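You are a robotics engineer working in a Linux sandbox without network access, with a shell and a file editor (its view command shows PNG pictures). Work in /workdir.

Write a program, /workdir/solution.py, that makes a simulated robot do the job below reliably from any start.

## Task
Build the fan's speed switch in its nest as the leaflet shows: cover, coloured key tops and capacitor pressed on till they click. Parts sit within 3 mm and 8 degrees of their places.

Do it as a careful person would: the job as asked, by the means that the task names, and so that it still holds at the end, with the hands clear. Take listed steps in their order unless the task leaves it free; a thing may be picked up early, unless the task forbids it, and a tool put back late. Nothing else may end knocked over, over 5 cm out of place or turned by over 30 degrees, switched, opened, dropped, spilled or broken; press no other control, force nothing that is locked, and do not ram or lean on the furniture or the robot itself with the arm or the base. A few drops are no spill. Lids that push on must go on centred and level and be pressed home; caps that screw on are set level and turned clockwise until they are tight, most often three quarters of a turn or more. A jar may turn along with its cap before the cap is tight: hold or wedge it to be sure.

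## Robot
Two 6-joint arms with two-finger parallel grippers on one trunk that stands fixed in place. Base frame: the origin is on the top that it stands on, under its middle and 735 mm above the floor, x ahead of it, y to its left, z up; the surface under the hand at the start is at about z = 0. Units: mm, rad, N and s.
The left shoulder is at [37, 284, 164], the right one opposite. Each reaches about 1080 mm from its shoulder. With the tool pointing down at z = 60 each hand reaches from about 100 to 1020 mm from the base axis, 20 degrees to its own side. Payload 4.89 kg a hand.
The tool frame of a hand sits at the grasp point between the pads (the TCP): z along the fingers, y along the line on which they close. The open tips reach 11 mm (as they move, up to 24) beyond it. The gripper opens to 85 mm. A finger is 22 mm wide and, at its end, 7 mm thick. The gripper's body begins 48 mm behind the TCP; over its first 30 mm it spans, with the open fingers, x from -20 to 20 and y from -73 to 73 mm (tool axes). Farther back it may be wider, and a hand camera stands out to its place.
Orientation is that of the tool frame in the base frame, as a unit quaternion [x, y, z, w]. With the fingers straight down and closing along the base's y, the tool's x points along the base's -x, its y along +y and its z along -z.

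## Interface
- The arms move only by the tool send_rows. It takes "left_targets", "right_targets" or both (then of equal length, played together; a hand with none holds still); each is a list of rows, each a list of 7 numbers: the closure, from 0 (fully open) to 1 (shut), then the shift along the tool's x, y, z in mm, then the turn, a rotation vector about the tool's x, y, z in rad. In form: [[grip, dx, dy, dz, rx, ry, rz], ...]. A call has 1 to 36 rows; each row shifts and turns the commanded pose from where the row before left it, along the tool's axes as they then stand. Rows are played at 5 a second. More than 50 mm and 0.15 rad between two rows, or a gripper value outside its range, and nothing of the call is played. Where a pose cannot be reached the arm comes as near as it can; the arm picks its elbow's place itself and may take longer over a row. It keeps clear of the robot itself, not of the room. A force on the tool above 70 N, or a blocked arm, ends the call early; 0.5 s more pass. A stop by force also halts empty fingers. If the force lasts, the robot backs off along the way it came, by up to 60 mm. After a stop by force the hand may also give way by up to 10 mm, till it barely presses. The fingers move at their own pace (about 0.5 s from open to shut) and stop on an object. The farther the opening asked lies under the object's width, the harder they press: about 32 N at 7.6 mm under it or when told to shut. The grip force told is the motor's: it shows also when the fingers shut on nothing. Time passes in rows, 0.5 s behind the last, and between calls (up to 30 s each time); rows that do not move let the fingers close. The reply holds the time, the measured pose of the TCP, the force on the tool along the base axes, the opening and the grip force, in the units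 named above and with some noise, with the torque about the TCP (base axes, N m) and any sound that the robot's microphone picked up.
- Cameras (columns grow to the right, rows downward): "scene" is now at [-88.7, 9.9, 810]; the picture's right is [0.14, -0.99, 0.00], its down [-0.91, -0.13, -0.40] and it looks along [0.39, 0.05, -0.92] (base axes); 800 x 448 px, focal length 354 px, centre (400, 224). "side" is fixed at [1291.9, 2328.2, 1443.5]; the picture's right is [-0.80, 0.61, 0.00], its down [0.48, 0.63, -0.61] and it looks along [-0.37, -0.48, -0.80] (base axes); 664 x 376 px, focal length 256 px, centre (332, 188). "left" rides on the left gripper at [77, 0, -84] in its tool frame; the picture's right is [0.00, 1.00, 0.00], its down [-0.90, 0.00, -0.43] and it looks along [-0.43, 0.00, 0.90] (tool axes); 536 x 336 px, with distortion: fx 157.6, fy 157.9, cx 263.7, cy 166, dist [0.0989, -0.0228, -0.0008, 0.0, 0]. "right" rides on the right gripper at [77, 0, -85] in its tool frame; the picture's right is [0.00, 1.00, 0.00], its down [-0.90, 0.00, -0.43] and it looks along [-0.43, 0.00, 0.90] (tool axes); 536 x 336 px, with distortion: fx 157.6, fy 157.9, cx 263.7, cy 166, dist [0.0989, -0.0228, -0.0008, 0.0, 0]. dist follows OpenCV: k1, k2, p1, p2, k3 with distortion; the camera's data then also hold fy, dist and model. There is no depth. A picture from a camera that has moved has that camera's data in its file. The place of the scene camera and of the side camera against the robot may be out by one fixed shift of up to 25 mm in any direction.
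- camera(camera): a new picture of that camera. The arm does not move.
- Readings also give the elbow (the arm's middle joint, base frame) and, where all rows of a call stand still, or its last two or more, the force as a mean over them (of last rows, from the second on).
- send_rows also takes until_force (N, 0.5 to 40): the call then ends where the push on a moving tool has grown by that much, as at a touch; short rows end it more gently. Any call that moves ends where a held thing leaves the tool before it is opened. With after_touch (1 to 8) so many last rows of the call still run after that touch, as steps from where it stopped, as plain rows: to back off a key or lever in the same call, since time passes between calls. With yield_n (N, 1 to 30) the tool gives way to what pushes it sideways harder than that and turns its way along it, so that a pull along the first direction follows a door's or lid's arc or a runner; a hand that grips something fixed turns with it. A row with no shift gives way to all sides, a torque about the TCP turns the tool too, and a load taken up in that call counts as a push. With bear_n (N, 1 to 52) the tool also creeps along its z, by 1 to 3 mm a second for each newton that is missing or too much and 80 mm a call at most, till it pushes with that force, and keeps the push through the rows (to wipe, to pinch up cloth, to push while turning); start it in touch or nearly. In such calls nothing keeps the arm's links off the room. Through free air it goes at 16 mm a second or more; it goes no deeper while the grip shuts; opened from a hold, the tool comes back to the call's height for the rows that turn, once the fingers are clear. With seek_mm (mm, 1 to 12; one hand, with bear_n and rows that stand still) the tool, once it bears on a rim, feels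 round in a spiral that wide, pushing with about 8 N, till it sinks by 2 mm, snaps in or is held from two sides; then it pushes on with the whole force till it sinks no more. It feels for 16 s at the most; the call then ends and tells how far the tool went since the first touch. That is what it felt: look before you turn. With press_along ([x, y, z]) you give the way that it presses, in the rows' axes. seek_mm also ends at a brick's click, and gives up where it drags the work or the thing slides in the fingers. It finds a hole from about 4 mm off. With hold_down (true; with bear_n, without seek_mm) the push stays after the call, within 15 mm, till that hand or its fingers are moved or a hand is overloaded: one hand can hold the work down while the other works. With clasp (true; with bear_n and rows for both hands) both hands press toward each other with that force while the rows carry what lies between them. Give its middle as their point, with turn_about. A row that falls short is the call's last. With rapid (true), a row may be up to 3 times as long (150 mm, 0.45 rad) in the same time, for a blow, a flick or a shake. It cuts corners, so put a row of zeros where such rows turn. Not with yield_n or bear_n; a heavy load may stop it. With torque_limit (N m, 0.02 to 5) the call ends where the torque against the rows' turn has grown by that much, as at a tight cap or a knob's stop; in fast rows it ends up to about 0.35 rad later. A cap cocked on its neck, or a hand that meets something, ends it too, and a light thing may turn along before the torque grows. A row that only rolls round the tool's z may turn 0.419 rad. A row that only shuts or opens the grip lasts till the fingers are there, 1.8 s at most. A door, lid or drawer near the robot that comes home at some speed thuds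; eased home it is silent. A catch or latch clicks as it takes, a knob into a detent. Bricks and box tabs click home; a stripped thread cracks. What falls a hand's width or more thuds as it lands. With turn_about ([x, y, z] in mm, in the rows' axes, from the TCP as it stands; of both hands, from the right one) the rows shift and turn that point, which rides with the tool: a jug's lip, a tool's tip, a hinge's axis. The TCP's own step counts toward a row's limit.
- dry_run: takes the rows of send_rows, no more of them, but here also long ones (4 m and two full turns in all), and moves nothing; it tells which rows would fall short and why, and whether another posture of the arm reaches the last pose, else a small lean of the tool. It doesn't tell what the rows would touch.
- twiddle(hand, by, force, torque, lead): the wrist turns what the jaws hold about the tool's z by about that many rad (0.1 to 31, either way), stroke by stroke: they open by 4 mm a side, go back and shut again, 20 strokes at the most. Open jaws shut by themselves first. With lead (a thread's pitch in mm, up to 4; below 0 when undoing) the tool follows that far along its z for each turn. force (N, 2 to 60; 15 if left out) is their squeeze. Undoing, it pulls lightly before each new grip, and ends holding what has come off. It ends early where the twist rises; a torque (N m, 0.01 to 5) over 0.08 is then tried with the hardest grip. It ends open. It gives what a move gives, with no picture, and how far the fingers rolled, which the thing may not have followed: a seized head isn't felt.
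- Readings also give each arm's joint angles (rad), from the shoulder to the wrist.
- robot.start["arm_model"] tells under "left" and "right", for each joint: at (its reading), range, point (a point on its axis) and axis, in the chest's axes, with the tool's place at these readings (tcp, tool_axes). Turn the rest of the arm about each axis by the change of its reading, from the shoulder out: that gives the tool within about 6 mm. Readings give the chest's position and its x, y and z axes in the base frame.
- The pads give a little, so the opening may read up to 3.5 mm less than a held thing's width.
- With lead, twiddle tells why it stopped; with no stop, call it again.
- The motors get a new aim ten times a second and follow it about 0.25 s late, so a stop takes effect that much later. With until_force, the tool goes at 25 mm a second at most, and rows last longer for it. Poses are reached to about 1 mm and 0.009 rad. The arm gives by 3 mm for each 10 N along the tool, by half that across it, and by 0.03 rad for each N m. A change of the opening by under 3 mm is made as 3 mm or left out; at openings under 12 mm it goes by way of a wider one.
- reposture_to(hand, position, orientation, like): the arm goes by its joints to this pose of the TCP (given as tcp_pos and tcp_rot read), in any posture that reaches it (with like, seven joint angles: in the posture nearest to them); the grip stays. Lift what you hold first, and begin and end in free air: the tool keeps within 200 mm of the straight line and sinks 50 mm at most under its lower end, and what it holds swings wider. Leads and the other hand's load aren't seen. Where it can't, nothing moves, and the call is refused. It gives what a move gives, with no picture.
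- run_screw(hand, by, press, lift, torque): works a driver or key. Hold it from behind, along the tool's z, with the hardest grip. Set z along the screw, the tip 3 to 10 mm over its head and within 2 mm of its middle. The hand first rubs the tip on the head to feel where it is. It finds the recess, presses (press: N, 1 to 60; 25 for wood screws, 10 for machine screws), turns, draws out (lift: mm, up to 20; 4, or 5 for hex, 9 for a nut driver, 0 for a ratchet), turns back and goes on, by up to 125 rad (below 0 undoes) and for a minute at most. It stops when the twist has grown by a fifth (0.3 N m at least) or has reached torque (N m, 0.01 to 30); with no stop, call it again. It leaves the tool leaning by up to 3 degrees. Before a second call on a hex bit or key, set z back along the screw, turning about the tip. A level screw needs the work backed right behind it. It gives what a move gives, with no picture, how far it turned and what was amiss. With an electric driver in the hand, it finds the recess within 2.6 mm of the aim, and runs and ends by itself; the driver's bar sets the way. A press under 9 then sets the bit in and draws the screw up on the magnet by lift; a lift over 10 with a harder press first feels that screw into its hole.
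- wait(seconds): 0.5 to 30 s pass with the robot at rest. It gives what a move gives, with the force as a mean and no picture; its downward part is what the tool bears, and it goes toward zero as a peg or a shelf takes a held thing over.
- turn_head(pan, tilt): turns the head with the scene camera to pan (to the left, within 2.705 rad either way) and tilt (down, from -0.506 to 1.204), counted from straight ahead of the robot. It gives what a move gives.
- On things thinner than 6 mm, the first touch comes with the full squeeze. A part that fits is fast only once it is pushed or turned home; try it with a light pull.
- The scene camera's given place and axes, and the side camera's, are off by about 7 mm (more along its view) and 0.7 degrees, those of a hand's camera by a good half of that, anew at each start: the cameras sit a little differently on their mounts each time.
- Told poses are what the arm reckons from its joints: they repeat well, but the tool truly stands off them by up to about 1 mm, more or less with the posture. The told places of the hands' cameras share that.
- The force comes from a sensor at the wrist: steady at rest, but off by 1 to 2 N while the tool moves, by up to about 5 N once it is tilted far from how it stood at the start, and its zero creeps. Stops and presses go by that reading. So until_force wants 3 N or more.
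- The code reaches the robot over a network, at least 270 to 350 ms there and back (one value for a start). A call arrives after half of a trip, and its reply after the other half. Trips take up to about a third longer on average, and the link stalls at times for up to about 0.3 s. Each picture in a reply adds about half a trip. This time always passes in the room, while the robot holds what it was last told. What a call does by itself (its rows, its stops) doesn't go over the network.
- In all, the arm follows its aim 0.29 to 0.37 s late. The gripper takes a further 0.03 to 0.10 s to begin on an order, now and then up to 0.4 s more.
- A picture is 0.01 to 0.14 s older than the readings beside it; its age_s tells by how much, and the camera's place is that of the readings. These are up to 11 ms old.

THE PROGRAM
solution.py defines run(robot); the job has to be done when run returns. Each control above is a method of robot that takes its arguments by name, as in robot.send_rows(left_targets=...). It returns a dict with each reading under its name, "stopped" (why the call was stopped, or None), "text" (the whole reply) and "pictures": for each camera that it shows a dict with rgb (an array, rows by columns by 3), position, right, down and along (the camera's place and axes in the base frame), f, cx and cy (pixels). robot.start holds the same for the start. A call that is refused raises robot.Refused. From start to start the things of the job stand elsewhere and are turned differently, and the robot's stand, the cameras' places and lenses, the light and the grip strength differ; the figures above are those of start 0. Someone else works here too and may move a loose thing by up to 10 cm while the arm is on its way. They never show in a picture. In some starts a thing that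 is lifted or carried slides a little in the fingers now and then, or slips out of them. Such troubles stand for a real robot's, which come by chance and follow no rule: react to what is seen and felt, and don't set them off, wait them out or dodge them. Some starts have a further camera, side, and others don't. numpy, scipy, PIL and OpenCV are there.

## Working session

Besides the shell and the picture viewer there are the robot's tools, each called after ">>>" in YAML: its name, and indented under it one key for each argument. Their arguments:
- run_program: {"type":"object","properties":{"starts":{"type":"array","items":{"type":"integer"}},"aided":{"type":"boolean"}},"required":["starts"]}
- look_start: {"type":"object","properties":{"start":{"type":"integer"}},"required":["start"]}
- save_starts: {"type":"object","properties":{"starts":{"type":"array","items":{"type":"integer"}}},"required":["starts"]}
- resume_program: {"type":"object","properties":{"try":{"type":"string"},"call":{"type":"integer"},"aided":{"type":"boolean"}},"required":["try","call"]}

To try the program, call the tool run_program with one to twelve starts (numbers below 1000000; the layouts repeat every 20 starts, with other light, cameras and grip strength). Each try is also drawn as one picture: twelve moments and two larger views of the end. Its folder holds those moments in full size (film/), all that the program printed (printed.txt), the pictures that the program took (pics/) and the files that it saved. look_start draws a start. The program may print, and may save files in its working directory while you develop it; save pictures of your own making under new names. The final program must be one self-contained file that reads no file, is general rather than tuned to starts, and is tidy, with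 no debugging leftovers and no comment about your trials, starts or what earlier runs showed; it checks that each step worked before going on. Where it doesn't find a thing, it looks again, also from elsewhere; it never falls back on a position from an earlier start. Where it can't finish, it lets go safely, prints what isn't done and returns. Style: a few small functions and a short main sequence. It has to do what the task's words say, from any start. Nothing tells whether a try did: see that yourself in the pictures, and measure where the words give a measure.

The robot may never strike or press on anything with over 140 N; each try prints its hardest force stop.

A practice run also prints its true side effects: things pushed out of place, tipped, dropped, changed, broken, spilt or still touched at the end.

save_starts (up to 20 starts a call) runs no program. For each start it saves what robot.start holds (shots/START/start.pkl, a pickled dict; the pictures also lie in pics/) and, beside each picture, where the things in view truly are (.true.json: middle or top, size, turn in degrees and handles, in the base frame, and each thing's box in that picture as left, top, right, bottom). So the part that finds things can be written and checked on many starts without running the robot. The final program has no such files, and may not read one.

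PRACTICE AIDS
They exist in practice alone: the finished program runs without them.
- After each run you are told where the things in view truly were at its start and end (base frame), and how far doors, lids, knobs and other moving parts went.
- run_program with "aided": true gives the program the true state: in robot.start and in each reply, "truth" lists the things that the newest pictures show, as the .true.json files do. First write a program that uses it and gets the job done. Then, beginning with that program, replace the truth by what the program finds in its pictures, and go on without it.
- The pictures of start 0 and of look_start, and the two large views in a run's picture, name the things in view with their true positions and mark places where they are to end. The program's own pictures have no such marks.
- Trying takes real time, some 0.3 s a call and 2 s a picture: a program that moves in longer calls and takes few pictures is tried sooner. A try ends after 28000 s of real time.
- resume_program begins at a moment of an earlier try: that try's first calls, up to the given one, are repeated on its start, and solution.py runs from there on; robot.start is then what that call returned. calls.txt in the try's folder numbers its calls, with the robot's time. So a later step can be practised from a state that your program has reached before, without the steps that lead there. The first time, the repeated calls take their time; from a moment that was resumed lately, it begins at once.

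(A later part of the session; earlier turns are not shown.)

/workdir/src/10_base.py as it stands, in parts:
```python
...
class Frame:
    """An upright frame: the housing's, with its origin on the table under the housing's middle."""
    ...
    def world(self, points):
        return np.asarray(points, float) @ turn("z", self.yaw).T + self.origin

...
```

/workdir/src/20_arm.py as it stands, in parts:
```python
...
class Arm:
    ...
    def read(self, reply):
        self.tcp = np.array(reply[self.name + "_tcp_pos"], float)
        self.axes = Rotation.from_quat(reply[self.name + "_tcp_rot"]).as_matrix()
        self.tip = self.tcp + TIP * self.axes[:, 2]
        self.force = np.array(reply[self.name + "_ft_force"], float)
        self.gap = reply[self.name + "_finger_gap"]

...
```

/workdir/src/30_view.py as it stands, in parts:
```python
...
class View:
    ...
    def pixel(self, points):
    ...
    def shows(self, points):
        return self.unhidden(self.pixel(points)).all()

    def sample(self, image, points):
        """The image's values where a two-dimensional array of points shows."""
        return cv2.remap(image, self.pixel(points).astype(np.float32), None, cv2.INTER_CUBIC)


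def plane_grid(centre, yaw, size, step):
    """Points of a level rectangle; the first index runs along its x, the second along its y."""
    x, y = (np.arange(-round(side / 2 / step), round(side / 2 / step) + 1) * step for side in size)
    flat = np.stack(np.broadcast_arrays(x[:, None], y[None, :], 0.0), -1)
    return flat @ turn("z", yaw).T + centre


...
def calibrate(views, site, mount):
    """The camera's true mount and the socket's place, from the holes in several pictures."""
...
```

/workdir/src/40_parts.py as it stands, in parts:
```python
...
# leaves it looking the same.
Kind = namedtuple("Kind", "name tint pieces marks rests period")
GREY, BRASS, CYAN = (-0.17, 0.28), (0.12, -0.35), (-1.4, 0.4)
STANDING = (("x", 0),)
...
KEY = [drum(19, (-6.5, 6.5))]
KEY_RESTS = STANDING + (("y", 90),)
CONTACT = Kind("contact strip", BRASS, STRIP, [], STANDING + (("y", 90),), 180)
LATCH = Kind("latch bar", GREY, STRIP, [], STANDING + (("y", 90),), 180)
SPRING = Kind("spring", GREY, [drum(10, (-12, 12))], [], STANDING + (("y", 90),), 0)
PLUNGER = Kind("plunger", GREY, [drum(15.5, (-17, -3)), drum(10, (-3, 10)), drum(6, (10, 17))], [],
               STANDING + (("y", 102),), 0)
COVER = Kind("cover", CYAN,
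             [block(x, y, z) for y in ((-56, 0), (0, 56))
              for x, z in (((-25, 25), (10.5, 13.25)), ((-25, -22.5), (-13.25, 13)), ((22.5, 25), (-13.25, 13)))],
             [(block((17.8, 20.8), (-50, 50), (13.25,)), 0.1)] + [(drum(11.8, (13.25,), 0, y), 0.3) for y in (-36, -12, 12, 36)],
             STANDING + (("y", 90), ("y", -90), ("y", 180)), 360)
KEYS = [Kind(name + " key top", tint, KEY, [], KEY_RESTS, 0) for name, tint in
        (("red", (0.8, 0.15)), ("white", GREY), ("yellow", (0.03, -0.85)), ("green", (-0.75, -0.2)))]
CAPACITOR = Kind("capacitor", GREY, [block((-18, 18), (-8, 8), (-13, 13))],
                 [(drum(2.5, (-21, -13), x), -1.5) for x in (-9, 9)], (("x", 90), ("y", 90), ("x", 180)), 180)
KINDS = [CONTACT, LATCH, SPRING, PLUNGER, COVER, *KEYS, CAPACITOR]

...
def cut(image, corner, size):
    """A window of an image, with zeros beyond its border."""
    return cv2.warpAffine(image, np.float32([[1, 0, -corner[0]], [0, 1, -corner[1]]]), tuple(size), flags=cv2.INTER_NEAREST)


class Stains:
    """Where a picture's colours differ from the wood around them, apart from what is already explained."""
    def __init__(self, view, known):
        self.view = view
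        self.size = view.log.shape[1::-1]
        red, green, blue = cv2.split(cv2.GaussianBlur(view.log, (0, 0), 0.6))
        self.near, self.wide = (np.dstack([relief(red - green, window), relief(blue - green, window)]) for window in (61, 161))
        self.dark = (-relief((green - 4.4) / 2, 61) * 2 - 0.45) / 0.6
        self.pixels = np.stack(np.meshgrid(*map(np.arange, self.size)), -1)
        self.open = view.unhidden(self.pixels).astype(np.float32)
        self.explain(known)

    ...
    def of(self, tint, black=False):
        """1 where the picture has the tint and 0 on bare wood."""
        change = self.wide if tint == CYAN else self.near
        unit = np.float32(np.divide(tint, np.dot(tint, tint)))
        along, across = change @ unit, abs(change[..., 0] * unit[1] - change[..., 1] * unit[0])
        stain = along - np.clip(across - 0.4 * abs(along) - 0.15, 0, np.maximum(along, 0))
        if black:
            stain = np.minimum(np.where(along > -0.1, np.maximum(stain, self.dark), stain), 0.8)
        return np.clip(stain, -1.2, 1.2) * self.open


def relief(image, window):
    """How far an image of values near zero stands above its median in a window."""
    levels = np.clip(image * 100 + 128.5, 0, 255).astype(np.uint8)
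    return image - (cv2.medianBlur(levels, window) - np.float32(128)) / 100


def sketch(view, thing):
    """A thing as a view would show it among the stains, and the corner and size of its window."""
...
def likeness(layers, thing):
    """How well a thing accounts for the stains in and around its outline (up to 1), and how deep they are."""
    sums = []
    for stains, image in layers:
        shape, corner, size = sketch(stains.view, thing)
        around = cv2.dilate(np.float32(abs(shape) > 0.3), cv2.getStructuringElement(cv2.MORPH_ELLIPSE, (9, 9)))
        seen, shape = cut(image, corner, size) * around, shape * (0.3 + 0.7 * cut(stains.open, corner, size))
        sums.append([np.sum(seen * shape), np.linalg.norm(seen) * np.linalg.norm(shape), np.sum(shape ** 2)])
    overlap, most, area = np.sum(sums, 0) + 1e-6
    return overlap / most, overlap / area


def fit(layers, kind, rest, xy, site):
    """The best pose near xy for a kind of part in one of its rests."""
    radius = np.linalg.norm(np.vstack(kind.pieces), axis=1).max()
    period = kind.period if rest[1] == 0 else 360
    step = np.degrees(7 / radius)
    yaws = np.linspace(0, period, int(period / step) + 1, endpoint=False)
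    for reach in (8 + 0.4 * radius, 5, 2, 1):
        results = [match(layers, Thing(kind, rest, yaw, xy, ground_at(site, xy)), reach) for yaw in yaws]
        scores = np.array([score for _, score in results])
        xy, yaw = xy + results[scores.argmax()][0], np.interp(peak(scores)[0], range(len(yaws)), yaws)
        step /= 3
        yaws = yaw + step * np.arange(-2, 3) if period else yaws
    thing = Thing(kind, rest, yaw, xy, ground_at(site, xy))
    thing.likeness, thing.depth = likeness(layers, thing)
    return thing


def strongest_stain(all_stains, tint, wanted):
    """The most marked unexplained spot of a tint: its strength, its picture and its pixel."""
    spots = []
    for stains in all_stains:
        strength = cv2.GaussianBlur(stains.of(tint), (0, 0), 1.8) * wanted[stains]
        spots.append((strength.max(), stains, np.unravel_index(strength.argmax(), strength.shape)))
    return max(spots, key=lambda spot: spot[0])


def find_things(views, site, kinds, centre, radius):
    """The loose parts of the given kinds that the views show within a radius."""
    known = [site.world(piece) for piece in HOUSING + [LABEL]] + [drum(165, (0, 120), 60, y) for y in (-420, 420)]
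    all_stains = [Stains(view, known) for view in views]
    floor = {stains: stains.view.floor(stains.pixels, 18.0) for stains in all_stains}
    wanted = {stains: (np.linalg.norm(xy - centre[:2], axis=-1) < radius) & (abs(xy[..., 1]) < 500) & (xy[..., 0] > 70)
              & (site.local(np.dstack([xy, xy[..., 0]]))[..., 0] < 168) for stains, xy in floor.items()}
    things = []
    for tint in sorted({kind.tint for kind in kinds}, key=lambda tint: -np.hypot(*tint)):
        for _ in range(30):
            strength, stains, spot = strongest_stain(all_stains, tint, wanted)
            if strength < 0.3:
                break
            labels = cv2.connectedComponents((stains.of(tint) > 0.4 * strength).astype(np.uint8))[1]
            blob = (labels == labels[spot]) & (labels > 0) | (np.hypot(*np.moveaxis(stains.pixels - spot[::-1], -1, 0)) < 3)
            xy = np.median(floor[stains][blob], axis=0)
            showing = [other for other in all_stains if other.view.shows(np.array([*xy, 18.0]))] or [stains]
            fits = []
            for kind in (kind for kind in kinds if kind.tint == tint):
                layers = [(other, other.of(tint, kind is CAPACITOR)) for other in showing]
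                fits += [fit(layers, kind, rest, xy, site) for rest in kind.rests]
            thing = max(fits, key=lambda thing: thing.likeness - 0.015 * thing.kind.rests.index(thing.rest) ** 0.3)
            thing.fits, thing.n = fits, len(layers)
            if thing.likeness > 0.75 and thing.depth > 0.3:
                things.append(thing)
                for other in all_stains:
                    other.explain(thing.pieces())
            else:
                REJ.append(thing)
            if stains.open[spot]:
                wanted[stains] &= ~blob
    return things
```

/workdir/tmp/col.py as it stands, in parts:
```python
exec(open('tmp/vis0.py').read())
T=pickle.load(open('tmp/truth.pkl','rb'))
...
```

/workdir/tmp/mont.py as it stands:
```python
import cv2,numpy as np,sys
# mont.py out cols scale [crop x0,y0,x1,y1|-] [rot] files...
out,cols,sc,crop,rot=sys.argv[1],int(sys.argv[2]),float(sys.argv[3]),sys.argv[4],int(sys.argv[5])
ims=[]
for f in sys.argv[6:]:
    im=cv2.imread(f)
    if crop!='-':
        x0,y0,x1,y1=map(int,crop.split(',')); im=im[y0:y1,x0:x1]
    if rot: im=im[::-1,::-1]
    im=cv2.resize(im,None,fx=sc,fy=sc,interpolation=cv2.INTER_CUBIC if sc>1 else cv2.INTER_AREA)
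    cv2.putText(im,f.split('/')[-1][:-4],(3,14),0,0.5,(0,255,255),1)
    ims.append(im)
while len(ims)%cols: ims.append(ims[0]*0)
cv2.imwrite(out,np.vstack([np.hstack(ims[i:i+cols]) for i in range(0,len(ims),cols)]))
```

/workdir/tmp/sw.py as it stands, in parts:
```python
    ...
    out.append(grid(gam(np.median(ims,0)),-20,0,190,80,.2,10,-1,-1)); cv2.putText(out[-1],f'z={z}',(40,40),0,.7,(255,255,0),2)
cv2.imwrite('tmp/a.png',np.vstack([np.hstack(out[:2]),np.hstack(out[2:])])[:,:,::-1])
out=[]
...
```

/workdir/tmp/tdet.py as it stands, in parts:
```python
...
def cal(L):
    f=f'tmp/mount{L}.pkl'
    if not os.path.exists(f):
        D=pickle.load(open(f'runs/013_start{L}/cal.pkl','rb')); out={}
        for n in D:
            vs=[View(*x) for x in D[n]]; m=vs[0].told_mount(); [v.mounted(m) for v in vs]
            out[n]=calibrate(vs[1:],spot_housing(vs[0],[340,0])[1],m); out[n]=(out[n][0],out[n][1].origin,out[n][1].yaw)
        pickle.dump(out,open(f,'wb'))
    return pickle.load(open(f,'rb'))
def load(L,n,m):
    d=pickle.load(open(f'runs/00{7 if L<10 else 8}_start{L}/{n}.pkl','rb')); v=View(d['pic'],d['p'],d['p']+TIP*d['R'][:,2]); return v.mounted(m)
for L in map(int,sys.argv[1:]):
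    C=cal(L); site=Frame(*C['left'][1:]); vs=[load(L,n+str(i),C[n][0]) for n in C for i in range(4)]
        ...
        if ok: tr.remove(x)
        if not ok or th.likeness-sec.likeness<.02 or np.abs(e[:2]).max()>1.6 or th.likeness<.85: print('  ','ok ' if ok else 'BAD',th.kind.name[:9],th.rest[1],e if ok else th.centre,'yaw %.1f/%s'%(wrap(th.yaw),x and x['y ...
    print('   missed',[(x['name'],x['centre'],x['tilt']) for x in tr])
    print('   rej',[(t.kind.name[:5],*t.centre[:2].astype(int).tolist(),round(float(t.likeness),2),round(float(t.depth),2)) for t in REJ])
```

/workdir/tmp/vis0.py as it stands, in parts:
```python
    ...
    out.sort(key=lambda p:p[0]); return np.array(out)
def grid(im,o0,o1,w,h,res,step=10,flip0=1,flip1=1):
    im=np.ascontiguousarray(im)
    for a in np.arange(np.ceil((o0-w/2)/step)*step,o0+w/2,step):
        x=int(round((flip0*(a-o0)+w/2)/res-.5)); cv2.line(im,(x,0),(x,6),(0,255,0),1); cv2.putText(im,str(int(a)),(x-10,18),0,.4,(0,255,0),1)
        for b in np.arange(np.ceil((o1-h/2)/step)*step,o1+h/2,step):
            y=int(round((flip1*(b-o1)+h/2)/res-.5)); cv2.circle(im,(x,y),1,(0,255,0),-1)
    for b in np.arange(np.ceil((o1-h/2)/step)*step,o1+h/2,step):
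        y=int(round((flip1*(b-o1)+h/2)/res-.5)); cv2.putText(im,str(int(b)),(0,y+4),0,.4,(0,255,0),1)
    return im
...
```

```bash
cd /workdir; python3 - <<'EOF'
s=open('/workdir/src/40_parts.py').read()
s=s.replace('''        self.dark = (-relief((green - 4.4) / 2, 61) * 2 - 0.45) / 0.6
''','''        self.light = 2 * relief((green - 4.4) / 2, 61)
''').replace("np.maximum(stain, self.dark)","np.maximum(stain, (-self.light - 0.45) / 0.6)")
s=s.replace('''    """How well a thing accounts for the stains in and around its outline (up to 1), and how deep they are."""''','''    """How well a thing accounts for the stains in and around its outline: 1 at best."""''')
s=s.replace('''np.linalg.norm(seen) * np.linalg.norm(shape), np.sum(shape ** 2)])
    overlap, most, area = np.sum(sums, 0) + 1e-6
    return overlap / most, overlap / area
''','''np.linalg.norm(seen) * np.linalg.norm(shape), np.sum(shape ** 2),
                     np.sum(cut(stains.light, corner, size) * shape ** 2)])
    overlap, most, area, light = np.sum(sums, 0) + 1e-6
    thing.depth, thing.light = overlap / area, light / area
    darkest, lightest = thing.kind.shade
    doubt = max(0, 0.35 - overlap / area) * 3 + max(0, darkest - light / area, light / area - lightest) * 0.4
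    return overlap / most - doubt - (0 if thing.rest == thing.kind.rests[0] else 0.025)
''').replace("thing.likeness, thing.depth = likeness","thing.likeness = likeness")
s=s.replace('''Kind = namedtuple("Kind", "name tint pieces marks rests period")''','''Kind = namedtuple("Kind", "name tint pieces marks rests period shade", defaults=[(-9, 9)])''')
s=s.replace('''KEYS = [Kind(name + " key top", tint, KEY, [], KEY_RESTS, 0) for''','''KEYS = [Kind(name + " key top", tint, KEY, [], KEY_RESTS, 0, (0.05, 9) if tint == GREY else (-9, 9)) for''')
s=s.replace('''("x", 180)), 180)''','''("x", 180)), 180, (-9, -0.2))''')
s=s.replace("(0, 0), 1.8) * wanted[stains]","(0, 0), 1.8) * wanted[stains] * stains.open")
s=s.replace('''        for _ in range(30):
            strength''','''        for _ in range(12 + 2 * sum(kind.tint == tint for kind in kinds)):
            if sum(thing.kind.tint == tint for thing in things) >= sum(kind.tint == tint for kind in kinds):
                break
            strength''')
s=s.replace("strength < 0.3:","strength < (0.28 if tint in (GREY, BRASS) else 0.45):")
s=s.replace("for kind in (kind for kind in kinds if kind.tint == tint):","for kind in {kind.name: kind for kind in kinds if kind.tint == tint}.values():")
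s=s.replace("key=lambda thing: thing.likeness - 0.015 * thing.kind.rests.index(thing.rest) ** 0.3)","key=lambda thing: thing.likeness)")
s=s.replace("if thing.likeness > 0.75 and thing.depth > 0.3:","if thing.likeness > 0.72:")
s=s.replace("KINDS = [CONTACT, LATCH, SPRING, PLUNGER, COVER, *KEYS, CAPACITOR]","KINDS = [CONTACT, LATCH, *[SPRING] * 4, *[PLUNGER] * 4, COVER, *KEYS, CAPACITOR]")
s=s.replace("(0.12, -0.35)","(0.05, -0.35)")
open('/workdir/src/40_parts.py','w').write(s)
s=open('/workdir/tmp/tdet.py').read()
s=s[:s.index("    print('   rej'")]+"    print('   rej',len(REJ),[(t.kind.name[:5],*t.centre[:2].astype(int).tolist(),round(float(t.likeness),2)) for t in REJ if t.likeness>.62][:4])\n"
s=s.replace("or th.likeness-sec.likeness<.02 or np.abs(e[:2]).max()>1.6 or th.likeness<.85","or th.likeness-sec.likeness<.015 or th.likeness<.85").replace("'l %.3f d %.2f'%(th.likeness,th.depth)","'l %.3f d %.2f L %.2f'%(th.likeness,th.depth,th.light)")
s=s.replace("out[n]=calibrate(vs[1:],","out[n]=calibrate(vs[:9],")
s+='''
    ims=[]
    for kind in (CONTACT,LATCH,CAPACITOR):
        th=[t for t in things+REJ if t.kind is kind][:1]
        for v in [v for v in vs if th and v.shows(th[0].centre)][:2]:
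            st=Stains(v,[]); c=(v.pixel(th[0].centre)-[50,25]).astype(int); sh,co,sz=sketch(v,th[0])
            a=np.dstack([np.clip(128+110*cut(st.of(kind.tint,kind is CAPACITOR),c,(100,50)),0,255)]*3); b=np.dstack([np.clip(128+110*cut(sh,c-co,(100,50)),0,255)]*3)
            ims.append(np.vstack([cut(v.picture['rgb'],c,(100,50))[...,::-1],a,b]))
    ims+=[ims[0]*0]*(6-len(ims)); cv2.imwrite(f'tmp/d{L}.png',np.hstack(ims).astype(np.uint8))
'''
open('/workdir/tmp/tdet.py','w').write(s)
EOF
rm tmp/mount*.pkl; export OMP_NUM_THREADS=1; (python3 tmp/tdet.py 16 15 6 > /tmp/o1 2>&1 &  python3 tmp/tdet.py 0 3 10 > /tmp/o2 2>&1; wait); cat /tmp/o1 /tmp/o2; python3 tmp/mont.py tmp/m0.png 1 2.4 - 0 tmp/d{16,15,3,10}.png
```

```text
L 16 13s
   BAD contact s 0 [374.8 228.3  18.9] yaw -0.2/-90.0 n 3 l 0.762 d 0.80 L -0.27 | contact 90 0.345
   ok  capacitor 90 [-4.2 -2.2 -0.1] yaw -54.8/35.0 n 4 l 0.817 d 0.59 L -0.59 | capacit 180 0.786
   ok  white key 0 [ 0.4  1.1 -0.6]  n 3 l 0.935 d 0.82 L 0.13 | white k 90 0.926
   missed [('contact strip', [375.0, 240.0, 19.0], 0)]
   rej 0 []
L 15 11s
   ok  contact s 0 [ 0.2 -5.7  0.8] yaw -0.5/-90.0 n 3 l 0.778 d 0.85 L -0.30 | contact 90 0.568
   ok  capacitor 90 [-5.5  1.8 -8.2] yaw -87.8/90.0 n 2 l 0.805 d 0.55 L -0.59 | plunger 102 0.771
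   ok  latch bar 0 [0.9 2.3 0.8] yaw -0.1/-90.0 n 3 l 0.848 d 0.73 L -0.17 | spring 90 0.698
   missed []
   rej 0 []
L 6 14s
   missed []
   rej 0 []
L 0 17s
   ok  latch bar 0 [-0.2  0.7  0.2] yaw -0.2/-90.0 n 3 l 0.767 d 0.72 L -0.15 | spring 0 0.618
   missed []
   rej 0 []
L 3 12s
   BAD white key 0 [313.6 391.   19.1]  n 1 l 0.870 d 0.91 L 0.16 | plunger 0 0.865
   BAD white key 0 [325.3 404.4  19.1]  n 1 l 0.857 d 0.66 L -0.00 | plunger 0 0.852
   missed [('latch bar', [380.0, 190.0, 19.0], 0), ('run capacitor', [324.0, 392.0, 20.0], 90)]
   rej 0 []
L 10 12s
   ok  capacitor 90 [ 6.6  0.3 -0.5] yaw -115.8/151.0 n 2 l 0.830 d 0.62 L -0.61 | capacit 180 0.803
   ok  latch bar 0 [ 1.5  1.7 -0.5] yaw 0.1/-90.0 n 3 l 0.815 d 0.75 L -0.16 | spring 90 0.740
   missed []
   rej 0 []
```

View /workdir/tmp/m0.png

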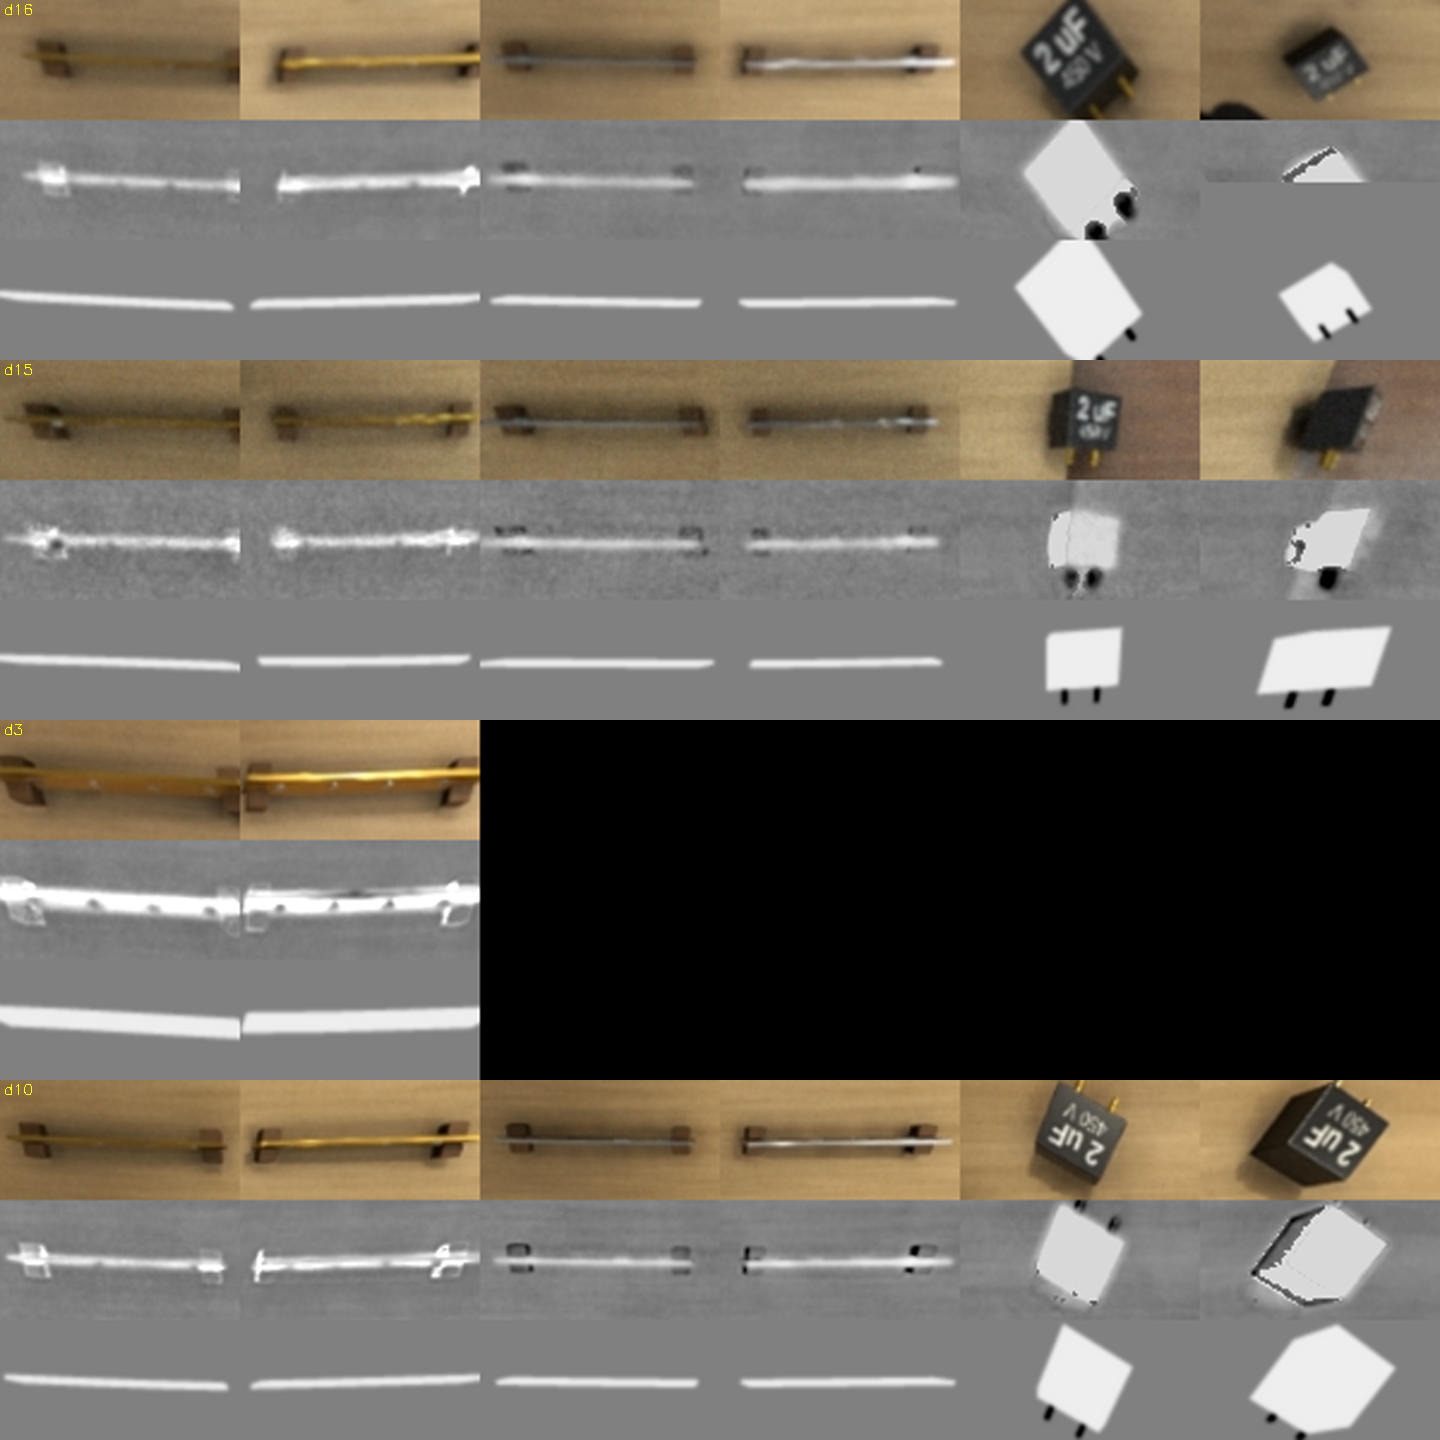

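```bash
cd /workdir; cat > tmp/o.py <<'EOF'
src=open('tmp/tdet.py').read(); exec(src[:src.index('for L in map')])
exec(open('tmp/vis0.py').read().split('def grid')[1].join(['def grid','']))
C=cal(3); site=Frame(*C['left'][1:])
ims=[]
for n,c,sz in (('left0',[30,245,19],(130,240)),('left2',[-85,220,19],(40,240))):
    w=load(3,n,C['left'][0]); im=w.sample(w.picture['rgb'],plane_grid(site.world(c),0,sz,.2)); ims.append(grid(im,c[1],c[0],sz[1],sz[0],.2,10))
cv2.imwrite('tmp/a.png',np.vstack(ims)[...,::-1])
EOF
python3 tmp/o.py
```

```text
(no output)
```

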